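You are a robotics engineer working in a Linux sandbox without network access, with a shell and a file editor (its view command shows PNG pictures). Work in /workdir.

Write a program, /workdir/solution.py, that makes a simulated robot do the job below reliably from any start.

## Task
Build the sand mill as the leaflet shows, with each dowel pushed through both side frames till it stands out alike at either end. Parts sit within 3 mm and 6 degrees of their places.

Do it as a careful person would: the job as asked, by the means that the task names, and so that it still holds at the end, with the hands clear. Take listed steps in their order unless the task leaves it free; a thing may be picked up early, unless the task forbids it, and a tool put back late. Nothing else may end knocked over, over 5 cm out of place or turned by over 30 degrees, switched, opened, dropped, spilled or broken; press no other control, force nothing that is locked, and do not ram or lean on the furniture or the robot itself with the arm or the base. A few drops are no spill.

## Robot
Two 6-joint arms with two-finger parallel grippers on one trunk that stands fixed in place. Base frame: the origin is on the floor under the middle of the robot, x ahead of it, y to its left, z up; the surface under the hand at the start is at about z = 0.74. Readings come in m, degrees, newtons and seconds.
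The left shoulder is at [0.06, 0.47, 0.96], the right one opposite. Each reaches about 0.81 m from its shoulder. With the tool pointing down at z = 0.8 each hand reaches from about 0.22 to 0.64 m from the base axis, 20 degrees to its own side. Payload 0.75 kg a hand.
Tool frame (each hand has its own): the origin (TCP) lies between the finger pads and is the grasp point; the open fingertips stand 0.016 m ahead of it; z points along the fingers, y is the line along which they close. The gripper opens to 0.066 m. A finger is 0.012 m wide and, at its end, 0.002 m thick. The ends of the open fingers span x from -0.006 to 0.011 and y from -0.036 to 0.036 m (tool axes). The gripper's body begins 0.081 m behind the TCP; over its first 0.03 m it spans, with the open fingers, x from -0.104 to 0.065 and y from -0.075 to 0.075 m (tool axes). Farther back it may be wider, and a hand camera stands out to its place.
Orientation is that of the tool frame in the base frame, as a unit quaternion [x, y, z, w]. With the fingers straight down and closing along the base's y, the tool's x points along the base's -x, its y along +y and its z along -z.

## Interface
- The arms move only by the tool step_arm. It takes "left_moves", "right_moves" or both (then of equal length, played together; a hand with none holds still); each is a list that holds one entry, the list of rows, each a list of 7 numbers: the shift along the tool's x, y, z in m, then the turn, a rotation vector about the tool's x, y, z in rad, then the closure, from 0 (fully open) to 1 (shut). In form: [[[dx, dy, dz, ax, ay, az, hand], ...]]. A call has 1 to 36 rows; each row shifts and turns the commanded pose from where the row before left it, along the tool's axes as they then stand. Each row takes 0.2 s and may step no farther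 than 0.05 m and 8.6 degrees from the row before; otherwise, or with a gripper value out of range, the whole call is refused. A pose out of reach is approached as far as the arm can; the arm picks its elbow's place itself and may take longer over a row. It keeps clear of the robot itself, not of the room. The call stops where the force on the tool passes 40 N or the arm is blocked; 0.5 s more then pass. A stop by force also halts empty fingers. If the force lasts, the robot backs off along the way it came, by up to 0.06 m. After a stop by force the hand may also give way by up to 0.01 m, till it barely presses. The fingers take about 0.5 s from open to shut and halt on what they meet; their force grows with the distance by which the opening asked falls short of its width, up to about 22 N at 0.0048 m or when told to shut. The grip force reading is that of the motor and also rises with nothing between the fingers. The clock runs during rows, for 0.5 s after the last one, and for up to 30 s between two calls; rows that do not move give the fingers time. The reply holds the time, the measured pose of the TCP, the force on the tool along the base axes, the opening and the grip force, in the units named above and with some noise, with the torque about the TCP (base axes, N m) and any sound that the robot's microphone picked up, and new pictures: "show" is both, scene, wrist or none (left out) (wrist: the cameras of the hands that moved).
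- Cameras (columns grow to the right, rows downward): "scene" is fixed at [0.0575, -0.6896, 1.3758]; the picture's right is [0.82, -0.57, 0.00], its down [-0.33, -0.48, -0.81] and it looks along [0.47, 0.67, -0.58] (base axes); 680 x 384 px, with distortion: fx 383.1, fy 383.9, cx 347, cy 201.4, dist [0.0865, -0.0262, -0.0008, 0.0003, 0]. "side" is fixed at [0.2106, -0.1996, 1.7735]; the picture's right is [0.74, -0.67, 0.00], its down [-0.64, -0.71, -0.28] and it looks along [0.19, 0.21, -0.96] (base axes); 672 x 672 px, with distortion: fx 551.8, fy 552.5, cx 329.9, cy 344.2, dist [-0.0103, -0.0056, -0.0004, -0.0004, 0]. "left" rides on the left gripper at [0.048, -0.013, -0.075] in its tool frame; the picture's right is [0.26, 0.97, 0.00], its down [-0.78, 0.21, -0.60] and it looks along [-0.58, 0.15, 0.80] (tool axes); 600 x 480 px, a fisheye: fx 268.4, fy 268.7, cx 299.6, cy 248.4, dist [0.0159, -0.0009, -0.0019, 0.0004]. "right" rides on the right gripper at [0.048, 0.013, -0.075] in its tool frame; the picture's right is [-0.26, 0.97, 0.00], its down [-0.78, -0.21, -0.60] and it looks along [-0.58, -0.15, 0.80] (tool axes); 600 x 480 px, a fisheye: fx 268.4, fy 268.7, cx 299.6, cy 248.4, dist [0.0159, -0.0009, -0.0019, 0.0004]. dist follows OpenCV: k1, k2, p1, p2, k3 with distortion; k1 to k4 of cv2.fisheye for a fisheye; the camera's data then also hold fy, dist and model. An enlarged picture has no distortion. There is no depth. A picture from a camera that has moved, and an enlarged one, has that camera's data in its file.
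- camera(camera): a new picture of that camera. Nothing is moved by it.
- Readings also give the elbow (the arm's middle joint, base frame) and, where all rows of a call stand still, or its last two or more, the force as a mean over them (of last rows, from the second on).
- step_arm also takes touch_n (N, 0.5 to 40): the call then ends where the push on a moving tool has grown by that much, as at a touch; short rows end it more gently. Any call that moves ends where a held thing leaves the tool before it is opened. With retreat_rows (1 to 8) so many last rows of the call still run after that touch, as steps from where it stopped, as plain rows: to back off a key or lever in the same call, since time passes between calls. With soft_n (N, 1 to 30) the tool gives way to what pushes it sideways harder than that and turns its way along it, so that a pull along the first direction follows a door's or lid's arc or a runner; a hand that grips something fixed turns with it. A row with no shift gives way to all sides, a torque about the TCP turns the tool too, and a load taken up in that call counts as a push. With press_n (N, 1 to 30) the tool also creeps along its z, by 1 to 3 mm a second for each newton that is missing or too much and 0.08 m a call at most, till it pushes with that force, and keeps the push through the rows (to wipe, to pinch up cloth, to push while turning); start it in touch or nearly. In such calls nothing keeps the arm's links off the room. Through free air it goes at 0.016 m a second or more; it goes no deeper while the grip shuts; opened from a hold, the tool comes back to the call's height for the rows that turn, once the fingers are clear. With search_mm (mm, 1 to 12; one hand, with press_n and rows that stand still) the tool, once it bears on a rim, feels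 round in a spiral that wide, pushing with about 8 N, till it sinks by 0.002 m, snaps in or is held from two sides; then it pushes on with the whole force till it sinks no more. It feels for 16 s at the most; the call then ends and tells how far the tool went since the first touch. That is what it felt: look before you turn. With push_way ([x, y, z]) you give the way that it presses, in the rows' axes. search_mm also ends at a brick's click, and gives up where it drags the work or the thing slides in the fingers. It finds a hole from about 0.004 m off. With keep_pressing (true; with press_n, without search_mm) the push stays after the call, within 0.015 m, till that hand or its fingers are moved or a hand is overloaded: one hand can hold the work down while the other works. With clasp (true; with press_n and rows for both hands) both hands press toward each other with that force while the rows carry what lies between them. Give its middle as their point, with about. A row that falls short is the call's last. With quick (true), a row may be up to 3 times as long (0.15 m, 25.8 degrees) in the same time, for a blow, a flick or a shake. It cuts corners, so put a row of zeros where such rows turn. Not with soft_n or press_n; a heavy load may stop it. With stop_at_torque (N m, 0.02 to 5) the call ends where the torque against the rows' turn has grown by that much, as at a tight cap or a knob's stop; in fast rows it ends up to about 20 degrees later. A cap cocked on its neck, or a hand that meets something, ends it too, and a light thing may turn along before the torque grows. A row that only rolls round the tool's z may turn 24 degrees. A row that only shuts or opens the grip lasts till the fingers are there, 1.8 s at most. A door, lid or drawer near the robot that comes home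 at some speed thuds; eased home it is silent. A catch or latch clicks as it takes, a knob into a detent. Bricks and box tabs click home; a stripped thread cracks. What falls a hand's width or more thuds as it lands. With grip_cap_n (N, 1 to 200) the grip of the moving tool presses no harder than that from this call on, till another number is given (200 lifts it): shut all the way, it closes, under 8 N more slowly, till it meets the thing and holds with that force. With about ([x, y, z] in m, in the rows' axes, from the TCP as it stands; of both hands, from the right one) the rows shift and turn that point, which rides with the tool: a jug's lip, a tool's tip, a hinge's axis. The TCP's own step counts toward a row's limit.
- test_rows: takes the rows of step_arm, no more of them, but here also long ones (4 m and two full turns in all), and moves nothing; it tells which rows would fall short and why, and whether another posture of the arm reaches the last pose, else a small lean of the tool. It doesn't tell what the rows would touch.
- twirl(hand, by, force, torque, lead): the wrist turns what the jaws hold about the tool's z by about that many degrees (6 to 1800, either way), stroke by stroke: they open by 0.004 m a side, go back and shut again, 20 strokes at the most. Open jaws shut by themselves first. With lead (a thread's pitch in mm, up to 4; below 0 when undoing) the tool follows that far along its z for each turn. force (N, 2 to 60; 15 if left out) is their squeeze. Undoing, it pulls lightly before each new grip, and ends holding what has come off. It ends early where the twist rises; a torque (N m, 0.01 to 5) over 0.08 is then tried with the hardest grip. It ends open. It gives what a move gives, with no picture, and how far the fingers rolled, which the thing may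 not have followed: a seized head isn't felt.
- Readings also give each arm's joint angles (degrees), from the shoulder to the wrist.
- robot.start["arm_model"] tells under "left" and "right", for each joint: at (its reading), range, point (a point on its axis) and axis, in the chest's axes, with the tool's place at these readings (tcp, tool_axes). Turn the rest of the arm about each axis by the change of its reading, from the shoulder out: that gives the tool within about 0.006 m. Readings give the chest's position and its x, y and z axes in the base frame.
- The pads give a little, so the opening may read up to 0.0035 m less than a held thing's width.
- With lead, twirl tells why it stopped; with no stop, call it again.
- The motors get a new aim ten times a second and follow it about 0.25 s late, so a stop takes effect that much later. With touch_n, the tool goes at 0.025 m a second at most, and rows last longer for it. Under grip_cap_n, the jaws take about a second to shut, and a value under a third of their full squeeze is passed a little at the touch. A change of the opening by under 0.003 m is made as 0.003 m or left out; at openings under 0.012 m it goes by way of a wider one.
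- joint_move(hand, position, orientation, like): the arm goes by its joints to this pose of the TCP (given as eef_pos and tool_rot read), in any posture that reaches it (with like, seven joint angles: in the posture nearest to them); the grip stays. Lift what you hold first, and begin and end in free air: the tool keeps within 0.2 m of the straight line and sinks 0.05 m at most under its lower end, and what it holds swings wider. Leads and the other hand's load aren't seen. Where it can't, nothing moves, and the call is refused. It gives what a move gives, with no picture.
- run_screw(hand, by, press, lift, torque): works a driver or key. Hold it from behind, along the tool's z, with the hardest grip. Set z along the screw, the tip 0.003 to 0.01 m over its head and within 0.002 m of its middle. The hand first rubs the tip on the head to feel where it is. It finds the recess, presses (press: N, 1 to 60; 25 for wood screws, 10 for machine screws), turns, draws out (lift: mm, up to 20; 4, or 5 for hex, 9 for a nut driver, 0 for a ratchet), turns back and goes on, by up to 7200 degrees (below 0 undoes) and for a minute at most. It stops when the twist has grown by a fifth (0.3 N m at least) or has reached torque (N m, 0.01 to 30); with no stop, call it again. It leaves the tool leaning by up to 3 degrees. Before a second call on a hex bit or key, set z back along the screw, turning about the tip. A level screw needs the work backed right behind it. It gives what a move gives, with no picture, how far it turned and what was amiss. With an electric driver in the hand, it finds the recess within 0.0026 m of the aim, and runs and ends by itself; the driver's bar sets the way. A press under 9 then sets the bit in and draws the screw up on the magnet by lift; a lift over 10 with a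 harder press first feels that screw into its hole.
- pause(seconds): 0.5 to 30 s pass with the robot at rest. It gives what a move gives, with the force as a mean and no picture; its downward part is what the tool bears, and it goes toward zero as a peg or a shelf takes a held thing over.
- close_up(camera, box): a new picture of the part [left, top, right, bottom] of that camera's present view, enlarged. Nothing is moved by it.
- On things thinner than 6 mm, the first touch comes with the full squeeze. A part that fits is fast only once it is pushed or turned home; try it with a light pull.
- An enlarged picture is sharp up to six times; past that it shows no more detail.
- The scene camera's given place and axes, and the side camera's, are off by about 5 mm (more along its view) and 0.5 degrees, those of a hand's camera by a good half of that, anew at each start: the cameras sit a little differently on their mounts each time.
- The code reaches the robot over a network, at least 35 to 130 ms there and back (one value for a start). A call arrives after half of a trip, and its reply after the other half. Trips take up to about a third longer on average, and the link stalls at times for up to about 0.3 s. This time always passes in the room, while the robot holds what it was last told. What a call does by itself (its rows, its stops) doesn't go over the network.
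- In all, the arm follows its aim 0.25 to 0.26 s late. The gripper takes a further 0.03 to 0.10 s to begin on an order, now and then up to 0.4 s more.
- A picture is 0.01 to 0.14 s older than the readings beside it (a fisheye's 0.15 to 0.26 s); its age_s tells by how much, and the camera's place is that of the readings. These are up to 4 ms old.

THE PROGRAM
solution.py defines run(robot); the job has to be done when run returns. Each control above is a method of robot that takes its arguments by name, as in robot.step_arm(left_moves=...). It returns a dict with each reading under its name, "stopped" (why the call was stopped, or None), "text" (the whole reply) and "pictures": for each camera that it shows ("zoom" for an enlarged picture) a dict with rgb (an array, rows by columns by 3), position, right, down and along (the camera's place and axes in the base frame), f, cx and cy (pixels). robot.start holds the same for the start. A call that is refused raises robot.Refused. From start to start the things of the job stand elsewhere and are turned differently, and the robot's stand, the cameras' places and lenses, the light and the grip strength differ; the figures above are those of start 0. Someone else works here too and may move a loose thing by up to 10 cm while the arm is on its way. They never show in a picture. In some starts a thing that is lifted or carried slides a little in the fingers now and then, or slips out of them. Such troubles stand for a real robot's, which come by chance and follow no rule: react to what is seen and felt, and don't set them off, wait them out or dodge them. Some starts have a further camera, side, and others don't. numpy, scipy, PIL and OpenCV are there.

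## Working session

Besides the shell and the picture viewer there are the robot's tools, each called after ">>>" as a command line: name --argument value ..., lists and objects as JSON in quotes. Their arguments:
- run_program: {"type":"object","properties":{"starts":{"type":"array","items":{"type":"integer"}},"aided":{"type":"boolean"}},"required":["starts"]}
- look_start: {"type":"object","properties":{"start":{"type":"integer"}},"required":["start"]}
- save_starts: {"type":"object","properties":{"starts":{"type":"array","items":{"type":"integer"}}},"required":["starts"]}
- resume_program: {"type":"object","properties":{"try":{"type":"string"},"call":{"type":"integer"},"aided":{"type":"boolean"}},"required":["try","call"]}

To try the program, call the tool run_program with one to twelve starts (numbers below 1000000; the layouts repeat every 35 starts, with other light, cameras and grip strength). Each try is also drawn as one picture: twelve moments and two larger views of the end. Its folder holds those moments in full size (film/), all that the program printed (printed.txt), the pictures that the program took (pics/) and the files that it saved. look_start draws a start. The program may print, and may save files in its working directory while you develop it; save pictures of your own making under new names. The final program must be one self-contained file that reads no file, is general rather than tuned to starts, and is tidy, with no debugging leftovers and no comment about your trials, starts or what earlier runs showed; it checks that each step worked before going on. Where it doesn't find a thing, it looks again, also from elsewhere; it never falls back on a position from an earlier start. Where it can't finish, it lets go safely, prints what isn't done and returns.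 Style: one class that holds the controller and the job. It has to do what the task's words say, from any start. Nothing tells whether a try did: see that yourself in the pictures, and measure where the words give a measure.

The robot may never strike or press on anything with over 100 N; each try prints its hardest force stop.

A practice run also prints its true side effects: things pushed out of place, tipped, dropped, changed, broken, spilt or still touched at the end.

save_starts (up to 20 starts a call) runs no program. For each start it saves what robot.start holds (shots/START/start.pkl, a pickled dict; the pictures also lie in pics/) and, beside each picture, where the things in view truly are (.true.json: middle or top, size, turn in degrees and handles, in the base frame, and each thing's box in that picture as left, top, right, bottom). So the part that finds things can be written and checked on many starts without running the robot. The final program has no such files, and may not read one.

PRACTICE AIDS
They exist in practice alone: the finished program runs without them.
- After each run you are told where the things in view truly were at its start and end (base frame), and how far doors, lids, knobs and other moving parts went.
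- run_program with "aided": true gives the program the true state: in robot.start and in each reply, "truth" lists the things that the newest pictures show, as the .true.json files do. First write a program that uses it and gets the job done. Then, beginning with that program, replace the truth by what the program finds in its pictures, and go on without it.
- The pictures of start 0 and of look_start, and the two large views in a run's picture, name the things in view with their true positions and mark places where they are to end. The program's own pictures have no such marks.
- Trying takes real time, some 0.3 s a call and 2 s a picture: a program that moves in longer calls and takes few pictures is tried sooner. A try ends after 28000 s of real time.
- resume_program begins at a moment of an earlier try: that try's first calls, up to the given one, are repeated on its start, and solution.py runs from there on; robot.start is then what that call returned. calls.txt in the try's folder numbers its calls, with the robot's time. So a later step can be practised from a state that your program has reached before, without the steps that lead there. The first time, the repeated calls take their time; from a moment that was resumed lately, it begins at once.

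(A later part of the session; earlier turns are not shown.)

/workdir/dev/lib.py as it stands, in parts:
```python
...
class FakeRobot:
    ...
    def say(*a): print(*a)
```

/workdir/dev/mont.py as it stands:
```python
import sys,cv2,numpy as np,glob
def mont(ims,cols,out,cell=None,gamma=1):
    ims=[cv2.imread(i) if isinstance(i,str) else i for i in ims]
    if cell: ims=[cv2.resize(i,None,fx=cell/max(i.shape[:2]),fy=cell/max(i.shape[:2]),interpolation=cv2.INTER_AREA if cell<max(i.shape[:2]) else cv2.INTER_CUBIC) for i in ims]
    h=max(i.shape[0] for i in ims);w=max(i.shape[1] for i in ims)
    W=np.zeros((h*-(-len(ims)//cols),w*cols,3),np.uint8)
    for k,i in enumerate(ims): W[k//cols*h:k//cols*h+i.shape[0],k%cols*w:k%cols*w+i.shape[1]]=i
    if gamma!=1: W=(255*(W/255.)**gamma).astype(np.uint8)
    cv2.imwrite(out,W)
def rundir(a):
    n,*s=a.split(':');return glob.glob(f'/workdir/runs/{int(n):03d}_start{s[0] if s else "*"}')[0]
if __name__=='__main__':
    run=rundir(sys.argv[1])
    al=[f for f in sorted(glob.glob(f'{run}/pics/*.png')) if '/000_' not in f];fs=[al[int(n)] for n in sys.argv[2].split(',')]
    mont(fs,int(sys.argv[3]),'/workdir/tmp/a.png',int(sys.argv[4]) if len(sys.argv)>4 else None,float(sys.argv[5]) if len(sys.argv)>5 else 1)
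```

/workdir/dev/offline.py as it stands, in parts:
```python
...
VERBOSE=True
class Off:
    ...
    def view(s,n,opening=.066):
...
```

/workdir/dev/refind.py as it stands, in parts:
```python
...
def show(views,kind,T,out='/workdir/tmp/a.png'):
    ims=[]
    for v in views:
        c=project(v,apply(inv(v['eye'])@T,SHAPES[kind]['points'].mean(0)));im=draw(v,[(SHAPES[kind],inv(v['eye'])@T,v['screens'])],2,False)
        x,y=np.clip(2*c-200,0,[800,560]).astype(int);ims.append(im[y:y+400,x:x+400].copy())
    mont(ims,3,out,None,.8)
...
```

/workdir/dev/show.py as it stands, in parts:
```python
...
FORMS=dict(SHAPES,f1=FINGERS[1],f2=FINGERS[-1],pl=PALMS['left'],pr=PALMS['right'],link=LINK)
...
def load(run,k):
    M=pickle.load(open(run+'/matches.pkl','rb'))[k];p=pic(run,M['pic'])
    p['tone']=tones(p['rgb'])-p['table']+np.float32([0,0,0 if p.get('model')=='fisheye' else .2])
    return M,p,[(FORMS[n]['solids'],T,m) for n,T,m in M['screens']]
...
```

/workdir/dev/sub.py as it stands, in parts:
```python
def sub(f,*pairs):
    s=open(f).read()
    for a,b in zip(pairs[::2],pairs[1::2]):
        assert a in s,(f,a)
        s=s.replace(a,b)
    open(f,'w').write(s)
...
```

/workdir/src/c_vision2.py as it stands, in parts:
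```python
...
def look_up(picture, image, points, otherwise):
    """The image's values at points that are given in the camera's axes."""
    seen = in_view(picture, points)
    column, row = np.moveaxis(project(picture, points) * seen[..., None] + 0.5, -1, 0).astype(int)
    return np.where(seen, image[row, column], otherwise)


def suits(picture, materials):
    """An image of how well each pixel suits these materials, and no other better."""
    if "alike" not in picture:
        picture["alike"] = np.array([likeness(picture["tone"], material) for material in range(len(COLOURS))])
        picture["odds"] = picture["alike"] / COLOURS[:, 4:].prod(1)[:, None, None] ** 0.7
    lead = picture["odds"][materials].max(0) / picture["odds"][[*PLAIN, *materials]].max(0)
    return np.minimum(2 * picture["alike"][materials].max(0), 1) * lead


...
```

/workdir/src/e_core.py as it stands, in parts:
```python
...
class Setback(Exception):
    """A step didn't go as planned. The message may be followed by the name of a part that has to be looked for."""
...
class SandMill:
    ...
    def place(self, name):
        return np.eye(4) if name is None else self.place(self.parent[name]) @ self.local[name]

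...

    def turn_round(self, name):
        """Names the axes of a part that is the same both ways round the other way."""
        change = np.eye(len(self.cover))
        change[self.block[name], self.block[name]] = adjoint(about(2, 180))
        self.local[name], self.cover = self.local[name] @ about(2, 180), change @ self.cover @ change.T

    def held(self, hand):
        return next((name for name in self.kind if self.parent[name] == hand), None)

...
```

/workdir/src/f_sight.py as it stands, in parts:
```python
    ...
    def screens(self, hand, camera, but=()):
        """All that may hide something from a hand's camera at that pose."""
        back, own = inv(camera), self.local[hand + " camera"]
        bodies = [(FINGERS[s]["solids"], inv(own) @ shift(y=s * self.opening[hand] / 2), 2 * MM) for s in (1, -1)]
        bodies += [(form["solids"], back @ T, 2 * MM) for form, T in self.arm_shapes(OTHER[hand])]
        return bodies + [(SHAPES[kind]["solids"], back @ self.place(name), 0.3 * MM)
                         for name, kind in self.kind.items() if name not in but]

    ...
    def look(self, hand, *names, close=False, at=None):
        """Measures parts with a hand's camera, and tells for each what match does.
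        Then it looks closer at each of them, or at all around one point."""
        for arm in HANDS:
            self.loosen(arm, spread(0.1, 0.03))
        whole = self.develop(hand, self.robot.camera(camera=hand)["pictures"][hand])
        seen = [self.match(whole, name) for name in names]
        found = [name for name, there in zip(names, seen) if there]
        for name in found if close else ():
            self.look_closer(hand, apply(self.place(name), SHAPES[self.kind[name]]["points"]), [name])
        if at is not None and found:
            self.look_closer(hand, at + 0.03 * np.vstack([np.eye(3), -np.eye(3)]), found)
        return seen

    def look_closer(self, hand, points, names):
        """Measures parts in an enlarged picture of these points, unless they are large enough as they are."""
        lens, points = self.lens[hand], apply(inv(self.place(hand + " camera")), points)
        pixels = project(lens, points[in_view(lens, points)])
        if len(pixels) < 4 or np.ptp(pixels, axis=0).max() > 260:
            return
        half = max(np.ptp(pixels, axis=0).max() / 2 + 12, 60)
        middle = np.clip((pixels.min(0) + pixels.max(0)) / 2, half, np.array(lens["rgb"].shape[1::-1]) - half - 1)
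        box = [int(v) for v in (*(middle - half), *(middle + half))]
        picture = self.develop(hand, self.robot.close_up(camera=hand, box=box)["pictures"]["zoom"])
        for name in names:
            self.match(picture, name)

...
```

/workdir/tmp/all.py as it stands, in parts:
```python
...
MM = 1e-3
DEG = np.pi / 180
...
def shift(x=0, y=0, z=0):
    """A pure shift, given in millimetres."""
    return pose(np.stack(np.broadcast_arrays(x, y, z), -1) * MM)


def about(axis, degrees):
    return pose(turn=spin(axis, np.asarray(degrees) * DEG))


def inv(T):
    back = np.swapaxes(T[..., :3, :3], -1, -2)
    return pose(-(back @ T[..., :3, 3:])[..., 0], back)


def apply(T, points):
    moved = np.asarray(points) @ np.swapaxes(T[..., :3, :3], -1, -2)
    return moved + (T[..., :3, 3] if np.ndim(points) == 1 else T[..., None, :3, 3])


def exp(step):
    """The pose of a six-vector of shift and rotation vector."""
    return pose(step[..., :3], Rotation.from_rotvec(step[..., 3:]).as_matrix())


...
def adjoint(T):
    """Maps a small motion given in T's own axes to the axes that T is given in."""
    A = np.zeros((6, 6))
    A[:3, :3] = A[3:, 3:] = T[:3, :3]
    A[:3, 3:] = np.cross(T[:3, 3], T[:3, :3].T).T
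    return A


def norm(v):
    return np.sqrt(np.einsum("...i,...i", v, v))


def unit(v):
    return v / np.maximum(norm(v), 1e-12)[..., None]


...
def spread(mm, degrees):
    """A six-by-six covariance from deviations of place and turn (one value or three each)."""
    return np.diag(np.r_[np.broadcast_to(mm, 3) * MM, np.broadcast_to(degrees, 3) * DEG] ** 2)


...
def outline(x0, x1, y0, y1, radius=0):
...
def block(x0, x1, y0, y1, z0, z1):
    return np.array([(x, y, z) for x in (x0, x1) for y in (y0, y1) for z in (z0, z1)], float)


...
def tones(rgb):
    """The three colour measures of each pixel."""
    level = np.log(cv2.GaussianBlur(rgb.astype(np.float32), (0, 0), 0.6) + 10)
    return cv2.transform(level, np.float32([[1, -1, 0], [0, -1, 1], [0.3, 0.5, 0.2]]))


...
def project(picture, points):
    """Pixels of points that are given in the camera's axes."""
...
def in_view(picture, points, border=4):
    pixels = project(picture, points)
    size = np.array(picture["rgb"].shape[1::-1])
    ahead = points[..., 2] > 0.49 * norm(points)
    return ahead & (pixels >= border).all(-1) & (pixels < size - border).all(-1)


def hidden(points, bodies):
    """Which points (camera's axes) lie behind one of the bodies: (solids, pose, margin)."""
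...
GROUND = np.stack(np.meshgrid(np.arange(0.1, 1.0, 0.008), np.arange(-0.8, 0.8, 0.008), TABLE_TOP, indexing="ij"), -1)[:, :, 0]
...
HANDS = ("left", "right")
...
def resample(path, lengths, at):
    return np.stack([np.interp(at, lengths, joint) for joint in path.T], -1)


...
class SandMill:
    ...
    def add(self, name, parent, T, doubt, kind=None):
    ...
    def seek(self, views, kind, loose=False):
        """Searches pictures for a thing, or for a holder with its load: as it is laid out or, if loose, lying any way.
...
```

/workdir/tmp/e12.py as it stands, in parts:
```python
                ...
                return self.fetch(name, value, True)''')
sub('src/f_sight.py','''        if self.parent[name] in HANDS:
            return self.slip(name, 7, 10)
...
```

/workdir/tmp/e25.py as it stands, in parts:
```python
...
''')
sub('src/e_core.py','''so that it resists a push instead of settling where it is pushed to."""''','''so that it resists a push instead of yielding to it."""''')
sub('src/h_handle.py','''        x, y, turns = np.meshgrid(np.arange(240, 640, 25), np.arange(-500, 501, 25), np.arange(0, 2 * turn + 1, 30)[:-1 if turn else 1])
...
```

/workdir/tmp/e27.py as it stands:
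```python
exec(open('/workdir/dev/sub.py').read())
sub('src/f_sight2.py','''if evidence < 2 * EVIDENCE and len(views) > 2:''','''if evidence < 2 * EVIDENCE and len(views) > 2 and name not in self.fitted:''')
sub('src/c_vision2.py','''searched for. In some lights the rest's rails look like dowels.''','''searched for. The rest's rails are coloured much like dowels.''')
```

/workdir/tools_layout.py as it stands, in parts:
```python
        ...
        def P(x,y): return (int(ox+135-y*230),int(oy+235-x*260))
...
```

View /workdir/tmp/a.png

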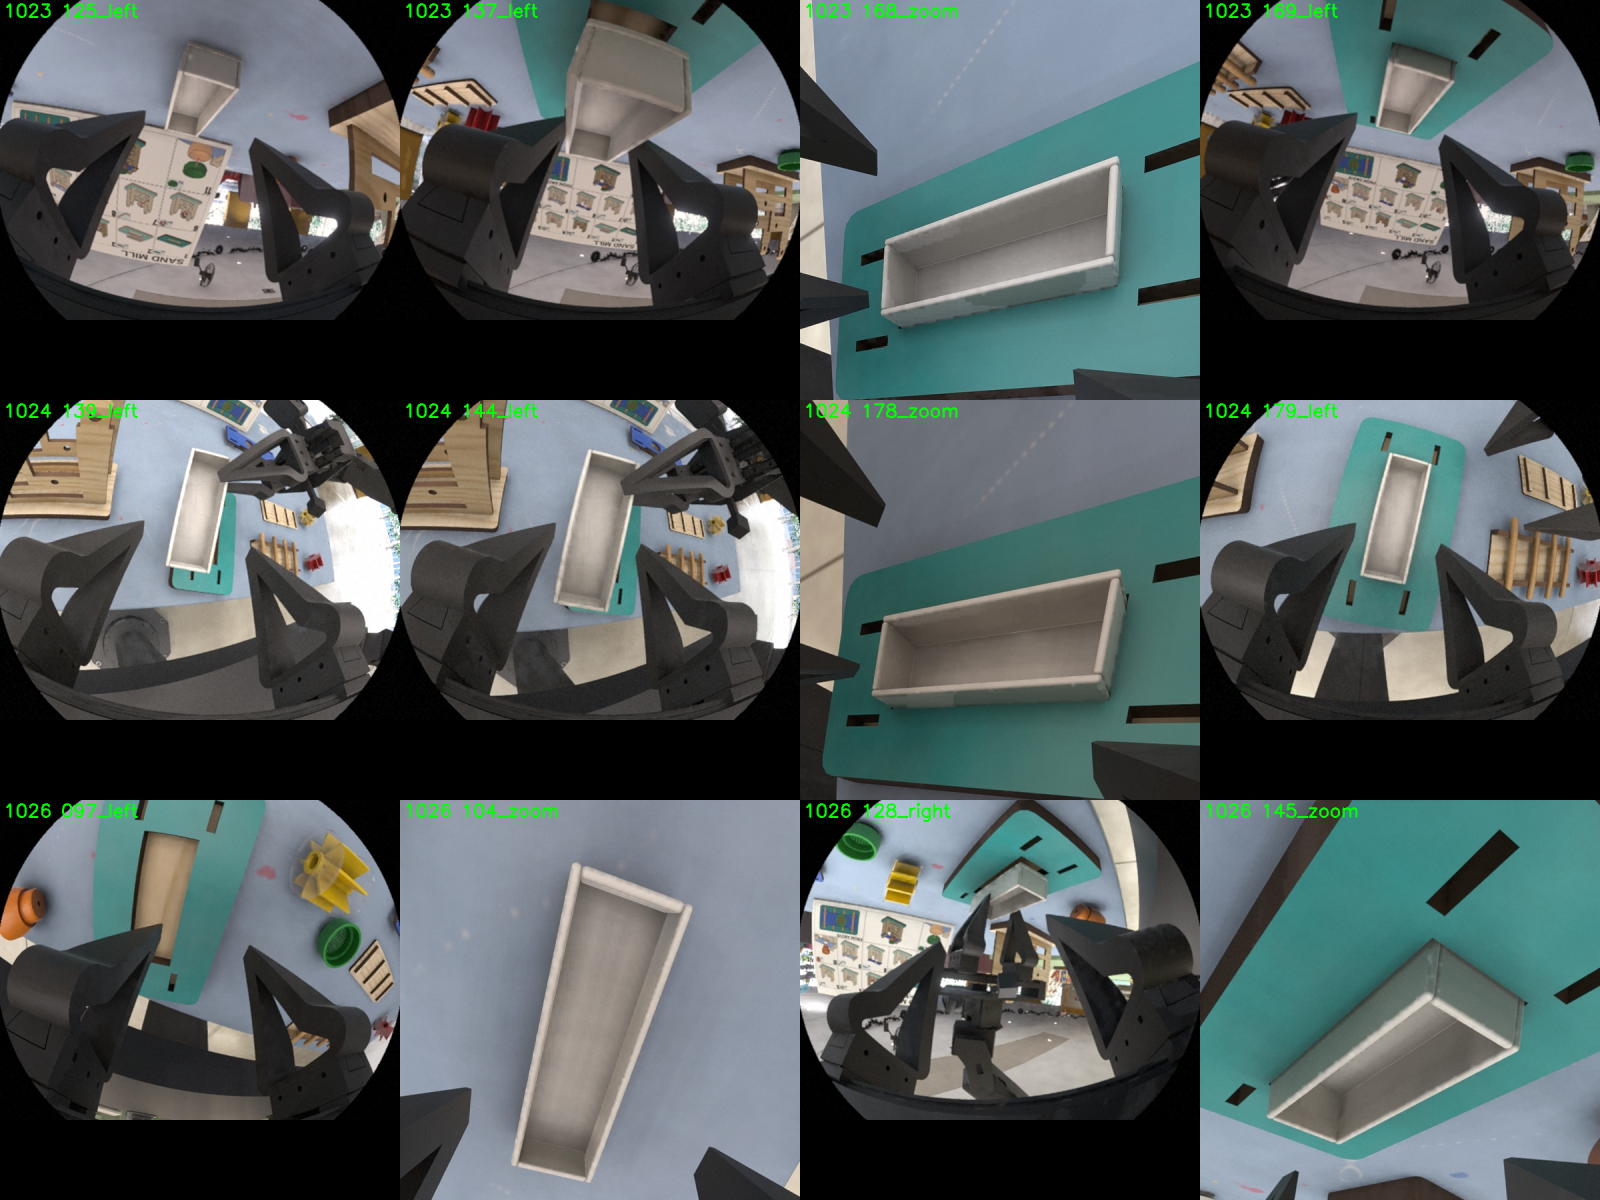

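```bash
cd /workdir && export OMP_NUM_THREADS=1 OPENBLAS_NUM_THREADS=1 && cp -r src src_bak_0930 && python3 - <<'E'
exec(open('/workdir/dev/sub.py').read())
sub('src/c_vision2.py','''def suits(picture, materials):''','''def rim_share(picture, T, bodies):
    """For a tray at pose T (camera's axes): whether its open side should face the camera, and along how much of
    its outline that face is brighter than a little farther in, as a rim is. None if the face doesn't show well."""
    eye = inv(T)[:3, 3]
    upper = eye[2] > 0
    paths = [np.c_[outline(d - 54, 54 - d, d - 19, 19 - d), np.full(5, 27 * upper)] * MM for d in (1.3, 5.5)]
    rim, inside = (resample(path, [0, 21, 30, 51, 60], np.arange(0.5, 60)) for path in paths)
    steep = unit(eye - rim)[:, 2] * (1 if upper else -1) > 0.5
    rim, inside = apply(T, rim), apply(T, inside)
    shown = steep & (norm(project(picture, rim) - project(picture, inside)) > 5)
    for points in (rim, inside):
        shown &= in_view(picture, points) & ~hidden(points, bodies)
    lead = np.subtract(*(look_up(picture, picture["tone"][..., 2], points[shown], 0) for points in (rim, inside)))
    return upper, (np.mean(lead > 0.15) if len(lead) > 20 else None)


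def suits(picture, materials):''')
sub('src/e_core.py','''    def turn_round(self, name):
        """Names the axes of a part that is the same both ways round the other way."""
        change = np.eye(len(self.cover))
        change[self.block[name], self.block[name]] = adjoint(about(2, 180))
        self.local[name], self.cover = self.local[name] @ about(2, 180), change @ self.cover @ change.T
''','''    def turn_round(self, name, turn=about(2, 180)):
        """Names the axes of a part that has the same outline both ways round the other way."""
        change = np.eye(len(self.cover))
        change[self.block[name], self.block[name]] = adjoint(turn)
        self.local[name], self.cover = self.local[name] @ turn, change @ self.cover @ change.T
''')
sub('src/f_sight.py','''        found = [name for name, there in zip(names, seen) if there]
''','''        found = [name for name, there in zip(names, seen) if there]
        if "tray" in found and "tray" not in self.fitted:
            self.check_tray(whole)
''','''    def look_closer(self, hand, points, names):''','''    def check_tray(self, picture):
        """Makes sure that the tray's open side is where it is thought to be: from afar, its bottom looks much alike."""
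        camera = self.place(picture["hand"] + " camera")
        upper, share = rim_share(picture, inv(camera) @ self.place("tray"), self.screens(picture["hand"], camera, but=["tray"]))
        say('   rim',upper,share)
        if share is not None and (share < 0.1 if upper else share > 0.4):
            self.turn_round("tray", shift(z=27) @ about(0, 180))
            self.hold.update({hand: None for hand in HANDS if self.held(hand) == "tray"})
            raise Setback("the tray is the other way up")

    def look_closer(self, hand, points, names):''')
E
grep -n "def resample" -A4 src/*.py; grep -n "self.hold\b" src/e_core.py; cat dev/lib.py | head -12
cat > tmp/t2.py <<'E'
import sys,os,json
sys.path.insert(0,'/workdir/dev')
exec(open('/workdir/dev/show.py').read().split("if __name__")[0])
FL=shift(z=27)@about(0,180)
for d in sorted(sum((glob.glob(f'/workdir/runs/{p}_start*') for p in sys.argv[1:]),[])):
    if not os.path.exists(d+'/matches.pkl') or not os.path.exists(d+'/pics.pkl'): continue
    Ms=pickle.load(open(d+'/matches.pkl','rb'));P=pickle.load(open(d+'/pics.pkl','rb'))
    fs=sorted((f for f in glob.glob(d+'/pics/*.json') if 'true' not in f and ('left' in f or 'right' in f)),key=lambda f:int(f.split('/')[-1].split('_')[0]))
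    J=[json.load(open(f)) for f in fs];pos=np.array([j['position']+j['along'] for j in J])
    for k,M in enumerate(Ms):
        if M['name']!='tray' or M['pose'] is None or not M['out']: continue
        p=dict(P[M['pic']])
        if p.get('model')!='fisheye': continue
        e=norm(pos-np.r_[p['position'],p['along']]);f=fs[e.argmin()]
        if e.min()>3e-4: continue
        p['rgb']=cv2.imread(f[:-4]+'png')[:,:,::-1].copy()
        scr=[(FORMS[n]['solids'],T,m) for n,T,m in M['screens']]
        p['tone']=tones(p['rgb'])
        u,s=rim_share(p,M['pose'],scr)
        if s is not None:
            R=np.random.default_rng(k)
            js=[rim_share(p,M['pose']@exp(R.normal(0,1,6)*np.r_[[.4*MM]*3,[.3*DEG]*3]),scr)[1] for _ in range(3)]
            print('%.2f'%s,'top' if u else 'BOT',d.split('/')[-1],k,f.split('/')[-1],rim_share(p,M['pose']@FL,scr),[j and round(j,2) for j in js],flush=True)
E
time python3 tmp/t2.py 074 075 073 069 067 058 054 040 039 > tmp/t2.txt; wc -l tmp/t2.txt; sort -n tmp/t2.txt | head -30; grep BOT tmp/t2.txt
```

```text
src/d_arm.py:164:def resample(path, lengths, at):
src/d_arm.py-165-    return np.stack([np.interp(at, lengths, joint) for joint in path.T], -1)
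src/d_arm.py-166-
src/d_arm.py-167-
src/d_arm.py-168-def between(a, b, count):
30:        self.hold, self.gripped, self.lost = {}, {}, set()
import sys,glob,pickle,time
sys.path.insert(0,'/workdir/dev');sys.path.insert(0,'/workdir')
open('/workdir/tmp/all.py','w').write(''.join(open(_f).read() for _f in sorted(glob.glob('/workdir/src/*.py'))))
exec(compile(open('/workdir/tmp/all.py').read(),'/workdir/tmp/all.py','exec'))
np.set_printoptions(precision=4,suppress=True,linewidth=200)
from mont import mont
def cam_T(p): return pose(p['position'],Rotation.from_matrix(np.array([p['right'],p['down'],p['along']]).T).as_matrix())
def mmdeg(T): return np.round(log(T)/np.r_[[MM]*3,[DEG]*3],2)
def draw(pic,items,scale=2,crop=True):
    im=cv2.resize(pic['rgb'][:,:,::-1],None,fx=scale,fy=scale,interpolation=cv2.INTER_CUBIC);al=[]
    for sh,T,hide in items:
        m=marks(pic,sh,T,hide,10000)
841 tmp/t2.txt
0.00 BOT 039_start37 202 241_right.json (np.True_, np.float64(0.0)) [np.float64(0.0), np.float64(0.0), np.float64(0.0)]
0.00 BOT 039_start37 204 245_right.json (np.True_, np.float64(0.0)) [np.float64(0.0), np.float64(0.0), np.float64(0.0)]
0.00 top 039_start37 161 164_right.json (np.False_, np.float64(0.0)) [np.float64(0.0), np.float64(0.0), np.float64(0.0)]
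0.00 top 039_start37 163 169_right.json (np.False_, np.float64(0.0)) [np.float64(0.0), np.float64(0.0), np.float64(0.0)]
0.00 top 039_start37 178 188_right.json (np.False_, np.float64(0.0)) [np.float64(0.0), np.float64(0.0), np.float64(0.0)]
0.00 top 039_start37 180 192_right.json (np.False_, np.float64(0.0)) [np.float64(0.0), np.float64(0.0), np.float64(0.0)]
0.00 top 039_start37 181 200_right.json (np.False_, np.float64(0.0)) [np.float64(0.0), np.float64(0.0), np.float64(0.0)]
0.00 top 039_start37 182 202_right.json (np.False_, np.float64(0.0)) [np.float64(0.0), np.float64(0.0), np.float64(0.0)]
0.00 top 039_start37 256 383_left.json (np.False_, np.float64(0.0)) [np.float64(0.0), np.float64(0.04), np.float64(0.02)]
0.00 top 039_start37 260 395_left.json (np.False_, np.float64(0.0)) [np.float64(0.0), np.float64(0.0), np.float64(0.0)]
0.00 top 039_start37 262 399_right.json (np.False_, np.float64(0.0)) [np.float64(0.0), np.float64(0.0), np.float64(0.0)]
0.00 top 039_start37 265 402_right.json (np.False_, np.float64(0.0)) [np.float64(0.0), np.float64(0.0), np.float64(0.0)]
0.00 top 039_start37 267 403_left.json (np.False_, np.float64(0.0)) [np.float64(0.0), np.float64(0.0), np.float64(0.0)]
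0.00 top 039_start37 271 406_left.json (np.False_, np.float64(0.0)) [np.float64(0.0), np.float64(0.0), np.float64(0.0)]
0.00 top 039_start37 273 414_left.json (np.False_, np.float64(0.0)) [np.float64(0.0), np.float64(0.0), np.float64(0.0)]
0.00 top 039_start37 275 415_right.json (np.False_, np.float64(0.0)) [np.float64(0.0), np.float64(0.0), np.float64(0.0)]
0.00 top 039_start37 277 419_right.json (np.False_, np.float64(0.0)) [np.float64(0.0), np.float64(0.0), np.float64(0.0)]
0.00 top 039_start37 280 421_left.json (np.False_, np.float64(0.0)) [np.float64(0.0), np.float64(0.0), np.float64(0.0)]
0.00 top 039_start37 282 422_right.json (np.False_, np.float64(0.0)) [np.float64(0.0), np.float64(0.0), np.float64(0.0)]
0.00 top 040_start52 153 133_left.json (np.False_, np.float64(0.0)) [np.float64(0.0), np.float64(0.0), np.float64(0.0)]
0.00 top 040_start52 155 137_left.json (np.False_, np.float64(0.0)) [np.float64(0.0), np.float64(0.02), np.float64(0.0)]
0.02 top 040_start52 156 144_left.json (np.False_, np.float64(0.01818181818181818)) [np.float64(0.02), np.float64(0.02), np.float64(0.0)]
0.02 top 067_start93 161 151_right.json (np.False_, np.float64(0.02040816326530612)) [np.float64(0.08), np.float64(0.02), np.float64(0.04)]
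0.04 top 039_start37 258 387_left.json (np.False_, np.float64(0.03508771929824561)) [np.float64(0.12), np.float64(0.14), np.float64(0.09)]
0.14 top 067_start93 155 151_right.json (np.False_, np.float64(0.14)) [np.float64(0.12), np.float64(0.08), np.float64(0.12)]
0.26 top 069_start102 127 077_right.json (np.False_, np.float64(0.2631578947368421)) [np.float64(0.37), np.float64(0.26), np.float64(0.21)]
0.28 top 069_start102 132 080_right.json (np.False_, np.float64(0.28205128205128205)) [np.float64(0.38), np.float64(0.42), np.float64(0.41)]
0.28 top 074_start1023 177 167_right.json (np.False_, np.float64(0.27906976744186046)) [np.float64(0.33), np.float64(0.26), np.float64(0.09)]
0.38 top 067_start96 162 148_right.json (np.False_, np.float64(0.38095238095238093)) [np.float64(0.38), np.float64(0.48), np.float64(0.57)]
0.41 top 039_start37 259 392_left.json (np.False_, np.float64(0.4117647058823529)) [np.float64(0.37), np.float64(0.2), np.float64(0.36)]
1.00 BOT 039_start37 149 122_left.json (np.True_, np.float64(1.0)) [np.float64(1.0), np.float64(1.0), np.float64(0.96)]
1.00 BOT 039_start37 151 126_left.json (np.True_, np.float64(1.0)) [np.float64(1.0), np.float64(1.0), np.float64(1.0)]
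1.00 BOT 039_start37 152 130_left.json (np.True_, np.float64(1.0)) [np.float64(1.0), np.float64(1.0), np.float64(1.0)]
0.80 BOT 039_start37 153 134_left.json (np.True_, np.float64(0.8048780487804879)) [np.float64(0.8), np.float64(0.67), np.float64(0.75)]
0.00 BOT 039_start37 202 241_right.json (np.True_, np.float64(0.0)) [np.float64(0.0), np.float64(0.0), np.float64(0.0)]
0.00 BOT 039_start37 204 245_right.json (np.True_, np.float64(0.0)) [np.float64(0.0), np.float64(0.0), np.float64(0.0)]
0.94 BOT 039_start37 251 366_right.json (np.True_, np.float64(0.94)) [np.float64(0.94), np.float64(0.98), np.float64(0.96)]
1.00 BOT 039_start37 253 370_right.json (np.True_, np.float64(1.0)) [np.float64(1.0), np.float64(1.0), np.float64(0.96)]
1.00 BOT 040_start52 148 113_right.json (np.True_, np.float64(1.0)) [np.float64(1.0), np.float64(0.88), np.float64(0.9)]
1.00 BOT 040_start52 150 118_right.json (np.True_, np.float64(1.0)) [np.float64(1.0), np.float64(1.0), np.float64(1.0)]
real	1m16.306s
user	0m39.949s
sys	0m3.202s
```

```bash
cd /workdir && export OMP_NUM_THREADS=1 OPENBLAS_NUM_THREADS=1 && sed -i 's/(1 if upper else -1) > 0.5$/(1 if upper else -1) > 0.6/' src/c_vision2.py && grep -n "steep =" src/c_vision2.py && python3 dev/final.py && cp solution.py tmp/final_v4.py && md5sum solution.py
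```

```text
78:    steep = unit(eye - rim)[:, 2] * (1 if upper else -1) > 0.6
unused top: ['run']
UNDEFINED in turned {'sides'}
UNDEFINED in look {'close', 'at'}
unused attrs: set()
2979 lines, longest 130 over 130: 0
55b4489a938628e361351304aa579aec  solution.py
```

>>> run_program --starts '[1046]'

```text
start 1046: the program ran to its end; ended at 1663 s after 1160 calls; force stops 0; side effects: none; picture: runs/080_start1046/film.png
truly, at the start (base frame, m): mill base middle [0.491, 0.161, 0.749], turned -143.0 degrees; catch tray middle [0.263, 0.095, 0.753], turned -74.0 degrees; side frame middle [0.59, 0.427, 0.836], turned -105.0 degrees; side frame middle [0.537, 0.44, 0.836], turned -105.0 degrees; paddle wheel middle [0.602, -0.017, 0.768], turned 177.0 degrees; paddle wheel middle [0.488, -0.265, 0.768], turned 5.0 degrees; dowel middle [0.309, -0.115, 0.755], turned -89.0 degrees; dowel middle [0.31, -0.159, 0.755], turned -89.0 degrees; dowel middle [0.311, -0.203, 0.755], turned -89.0 degrees; dowel middle [0.312, -0.247, 0.755], turned -89.0 degrees; top deck middle [0.499, -0.067, 0.755], turned -93.0 degrees; sand hopper middle [0.274, 0.427, 0.762], turned -31.0 degrees; sand sieve middle [0.327, 0.304, 0.75], turned -16.0 degrees; wheel cradle middle [0.405, -0.12, 0.745], turned -90.0 degrees; dowel rest middle [0.31, -0.18, 0.748], turned -89.0 degrees; deck rest middle [0.499, -0.067, 0.746], turned -93.0 degrees
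truly, at the end (base frame, m): mill base middle [0.431, 0.137, 0.749], turned -180.0 degrees; catch tray middle [0.431, 0.138, 0.759], turned -180.0 degrees; side frame middle [0.431, 0.112, 0.836], turned 0.0 degrees; side frame middle [0.431, 0.162, 0.836], turned 0.0 degrees; paddle wheel middle [0.455, 0.139, 0.811], turned -180.0 degrees; paddle wheel middle [0.405, 0.137, 0.851], turned -180.0 degrees; dowel middle [0.455, 0.138, 0.812], turned 180.0 degrees; dowel middle [0.405, 0.136, 0.852], turned -180.0 degrees; dowel middle [0.505, 0.138, 0.909], turned 180.0 degrees; dowel middle [0.357, 0.137, 0.909], turned 180.0 degrees; top deck middle [0.431, 0.137, 0.901], turned 0.0 degrees; sand hopper middle [0.416, 0.138, 0.912], turned -36.0 degrees; sand sieve middle [0.416, 0.138, 0.937], turned -167.0 degrees
Setback: the arm stopped in row 1 (left hand): the held thing left the tool; the commanded pose is now the measured one
Setback: the arm stopped in row 6 (left hand): the held thing left the tool; the commanded pose is now the measured one
The sand mill is built.
```

```bash
cd /workdir && export OMP_NUM_THREADS=1 OPENBLAS_NUM_THREADS=1 && md5sum solution.py && ls -d runs/079* runs/080* runs/081* 2>/dev/null; cat runs/080_start1046/printed.txt; cat dev/trays.py | head -30; cat tmp/h5.py
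```

```text
55b4489a938628e361351304aa579aec  solution.py
runs/080_start1046
Setback: the arm stopped in row 1 (left hand): the held thing left the tool; the commanded pose is now the measured one
Setback: the arm stopped in row 6 (left hand): the held thing left the tool; the commanded pose is now the measured one
The sand mill is built.
"""trays.py RUN..: for each try, the hand-camera picture that shows most white inside the base"""
import sys,glob,cv2,numpy as np; sys.path.insert(0,'/workdir/dev')
from mont import mont
ims=[]
for d in sorted(sum((glob.glob(f'/workdir/runs/{r}_*') for r in sys.argv[1:]),[])):
    fs=sorted((f for f in glob.glob(d+'/pics/*.png') if f.endswith(('left.png','right.png'))),key=lambda f:int(f.split('/')[-1].split('_')[0]))[2:110];best=[]
    for f in fs:
        im=cv2.imread(f,cv2.IMREAD_REDUCED_COLOR_4);h=cv2.cvtColor(im,cv2.COLOR_BGR2HSV)
        teal=np.uint8((h[...,0]>72)&(h[...,0]<97)&(h[...,1]>70)&(h[...,2]>60))
        n,l,s,_=cv2.connectedComponentsWithStats(cv2.morphologyEx(teal,cv2.MORPH_CLOSE,np.ones((3,3),np.uint8)))
        if n<2: continue
        k=1+s[1:,4].argmax();hull=np.zeros_like(teal);cv2.fillConvexPoly(hull,cv2.convexHull(np.argwhere(l==k)[:,::-1].copy()),1)
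        best.append((((h[...,1]<45)&(h[...,2]>90)&(hull>0)).sum()*(s[k,4]>.3*hull.sum()),f))
    top=max(b[0] for b in best);f=[b[1] for b in best if b[0]>.6*top][-1];im=cv2.imread(f)[:400,50:550].copy()
    cv2.putText(im,d[-4:]+' '+f.split('/')[-1][:3],(5,390),0,1.3,(0,255,255),3);ims.append(im)
mont(ims,6 if len(ims)>12 else 4,'/workdir/tmp/a.png',330 if len(ims)>12 else 450)
# standing wheels: this start's pictures (red, and recoloured yellow), and all logged finds of wheels
exec(open('/workdir/dev/offline.py').read());VERBOSE=False
D,S,F=pickle.load(open('/workdir/tmp/h2b.pkl','rb'));m=SandMill.__new__(SandMill);m.__dict__.update(D);T0=pickle.load(open('/workdir/tmp/h3.pkl','rb'))
def yellowed(v):
    lin=(v['rgb']/255.)**2.2;e=(lin[...,0]-1.25*lin[...,1]).clip(0)/.9
    mask=covered(v,[([solid(apply(UPRIGHT,turned((29,-21),(29,21)))*MM)],inv(v['eye'])@T0,1*MM)])&(lin[...,2]>.6*lin[...,1])
    lin=lin+(mask*e)[...,None]*[.1,.5,-.05];rgb=np.uint8(255*lin.clip(0,1)**(1/2.2))
    return m.develop(v['hand'],{k:x for k,x in v.items() if k not in('alike','odds')}|{'rgb':rgb})
A=F+S;list(m.revisit(A))
for v in A: v.pop('alike',None)
for kind,W in(('red',A),('yellow',[yellowed(v) for v in A])):
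    if kind=='yellow':
        m.add('yellow 0',None,shift(1,1,1),spread(1,1))
        cv2.imwrite('/workdir/tmp/b.png',cv2.resize(W[2]['rgb'][70:190,340:460,::-1],None,fx=4,fy=4))
    for label,V in(('F2',W[:2]),('F4',W[:4]),('S8',W[4:12]),('S16',W[4:20]),('Slast',W[-16:])):
        e,T,ch=m.seek(V,kind,True)
        print(kind,label,round(float(e),2),T is not None and (np.round(T[:3,3]/MM),np.round(T[:3,1],2),[f and round(float(f['share']),2) for f in ch[0][2]]),flush=True)
```

View /workdir/runs/080_start1046/film.png

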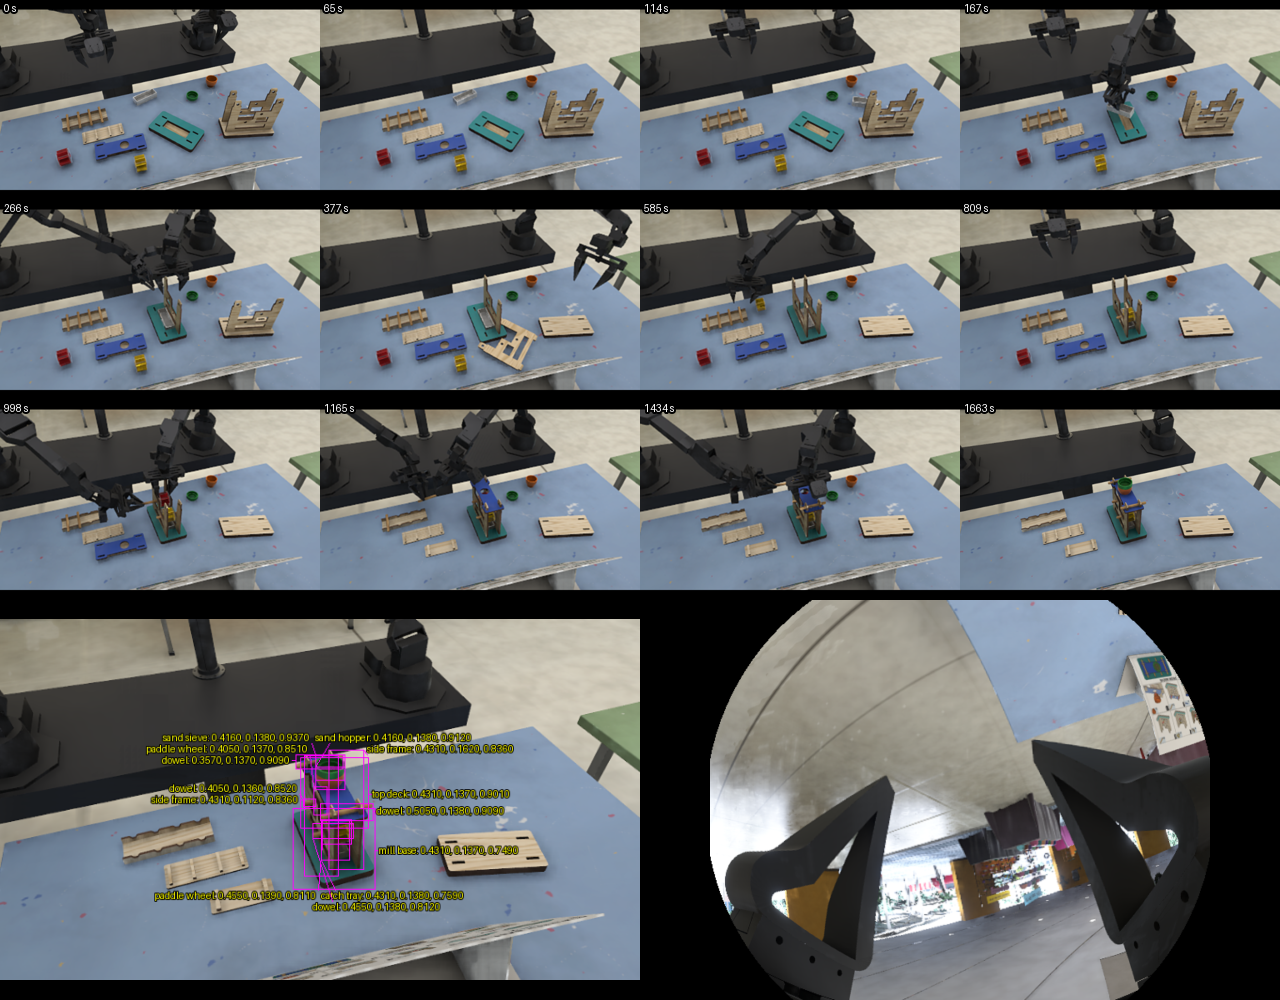

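```bash
cd /workdir && export OMP_NUM_THREADS=1 OPENBLAS_NUM_THREADS=1 && cat > tmp/t3.py <<'E'
exec(open('/workdir/dev/offline.py').read());VERBOSE=False
FL=shift(z=27)@about(0,180)
for n in ('127_left','225_left'):
    o=Off('78:1046',1046);m=o.m;v=o.view(n);m.table=ConvexHull(GROUND.reshape(-1,3)[:,:2]).equations
    e,T,ch=m.seek([v],'tray',True)
    if T is None: print(n,'no sighting');continue
    f=ch[0][2][0];T=v['eye']@f['pose']
    for P in (T,T@FL):
        m.add('tray',None,P,spread(1,1),'tray');up=m.place('tray')[2,2]
        try: m.check_tray(v);r='kept'
        except Setback as s: r=s.args
        print(n,'share %.2f'%f['share'],'up %.1f -> %.1f'%(up,m.place('tray')[2,2]),r,flush=True)
E
timeout 100 python3 tmp/t3.py
```

```text
127_left share 0.88 up 1.0 -> 1.0 kept
127_left share 0.88 up -1.0 -> 1.0 ('the tray is the other way up',)
225_left share 0.99 up -1.0 -> -1.0 kept
225_left share 0.99 up 1.0 -> -1.0 ('the tray is the other way up',)
```

>>> run_program --starts '[1050,1051,1052,1053,1054,1055,1056,1057,1058,1059]'

```text
start 1050: the simulator could not run this start; take another

start 1051: the simulator could not run this start; take another

start 1052: the simulator could not run this start; take another

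start 1053: the simulator could not run this start; take another

start 1054: the simulator could not run this start; take another

start 1055: the simulator could not run this start; take another

start 1056: the simulator could not run this start; take another

start 1057: the simulator could not run this start; take another

start 1058: the simulator could not run this start; take another

start 1059: the simulator could not run this start; take another
```

```bash
cd /workdir && ls -dlt runs/08* | head -20; ls runs/08[1-9]* 2>/dev/null | head -30; free -m; df -h /workdir /tmp; ps aux --sort=-%cpu | head -8; md5sum solution.py
```

```text
drwxr-xr-x 4 agent agent 4096 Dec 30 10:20 runs/081_start1051
drwxr-xr-x 4 agent agent 4096 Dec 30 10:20 runs/081_start1057
drwxr-xr-x 4 agent agent 4096 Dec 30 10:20 runs/081_start1058
drwxr-xr-x 4 agent agent 4096 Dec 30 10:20 runs/081_start1056
drwxr-xr-x 4 agent agent 4096 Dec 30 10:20 runs/081_start1059
drwxr-xr-x 4 agent agent 4096 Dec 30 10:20 runs/081_start1053
drwxr-xr-x 4 agent agent 4096 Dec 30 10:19 runs/081_start1050
drwxr-xr-x 4 agent agent 4096 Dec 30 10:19 runs/081_start1052
drwxr-xr-x 4 agent agent 4096 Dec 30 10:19 runs/081_start1054
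drwxr-xr-x 4 agent agent 4096 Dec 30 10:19 runs/081_start1055
drwxr-xr-x 4 agent agent 4096 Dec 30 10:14 runs/080_start1046
runs/081_start1050:
pics
printed.txt
solution.py

runs/081_start1051:
pics
printed.txt
solution.py

runs/081_start1052:
pics
printed.txt
solution.py

runs/081_start1053:
pics
printed.txt
solution.py

runs/081_start1054:
pics
printed.txt
solution.py

runs/081_start1055:
pics
printed.txt
solution.py

               total        used        free      shared  buff/cache   available
Mem:            3987         446        3481          13         366        3540
Swap:              0           0           0
Filesystem      Size  Used Avail Use% Mounted on
/dev/vda        252G   27G   55G  33% /
/dev/vda        252G   27G   55G  33% /
USER       PID %CPU %MEM    VSZ   RSS TTY      STAT START   TIME COMMAND
root        48  0.6  0.0      0     0 ?        S    Dec29  14:03 [kswapd0]
root         1  0.5  0.4  69260 17360 ?        S<Ll Dec29  12:11 /process_api --firecracker-init --addr 0.0.0.0:2024 --max-ws-buffer-size 32768 --block-local-connections --log-vsock-port 5002 --control-vsock-port 5001 --listen-vsock-port 2024 --tcp-readiness-only --auth-required
root      6275  0.4  0.0      0     0 ?        I    10:59   0:01 [kdamond.0]
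root      5584  0.1  0.0      0     0 ?        I    10:40   0:01 [kworker/1:2-cgroup_pidlist_destroy]
root      4645  0.0  0.0      0     0 ?        I    08:16   0:08 [kworker/0:2-virtio_vsock]
root      5589  0.0  0.0      0     0 ?        I    10:56   0:00 [kworker/1:1-cgroup_pidlist_destroy]
55b4489a938628e361351304aa579aec  solution.py
```

```bash
cd /workdir && for d in runs/081_*; do echo "$d pics: $(ls $d/pics | grep -c png) last: $(ls -t $d/pics | head -1) $(stat -c %y $d/pics/$(ls -t $d/pics | head -1) | cut -c12-19)"; cat $d/printed.txt | cut -c1-150; done; echo; for d in runs/080_* runs/078_start104[23]; do echo "$d pics: $(ls $d/pics | grep -c png) first $(stat -c %y $d/solution.py | cut -c12-19) last $(stat -c %y $d/pics/$(ls -t $d/pics | head -1) | cut -c12-19)"; done
```

```text
runs/081_start1050 pics: 12 last: 000_left.json 00:00:00
runs/081_start1051 pics: 12 last: 000_left.json 00:00:00
runs/081_start1052 pics: 12 last: 000_left.json 00:00:00
runs/081_start1053 pics: 12 last: 000_left.json 00:00:00
runs/081_start1054 pics: 12 last: 000_left.json 00:00:00
runs/081_start1055 pics: 12 last: 000_left.json 00:00:00
runs/081_start1056 pics: 12 last: 000_left.json 00:00:00
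runs/081_start1057 pics: 12 last: 000_left.json 00:00:00
runs/081_start1058 pics: 12 last: 000_left.json 00:00:00
runs/081_start1059 pics: 12 last: 000_left.json 00:00:00

runs/080_start1046 pics: 499 first 09:26:46 last 00:00:00
runs/078_start1042 pics: 394 first 07:48:26 last 00:00:00
runs/078_start1043 pics: 491 first 07:48:52 last 00:00:00
```

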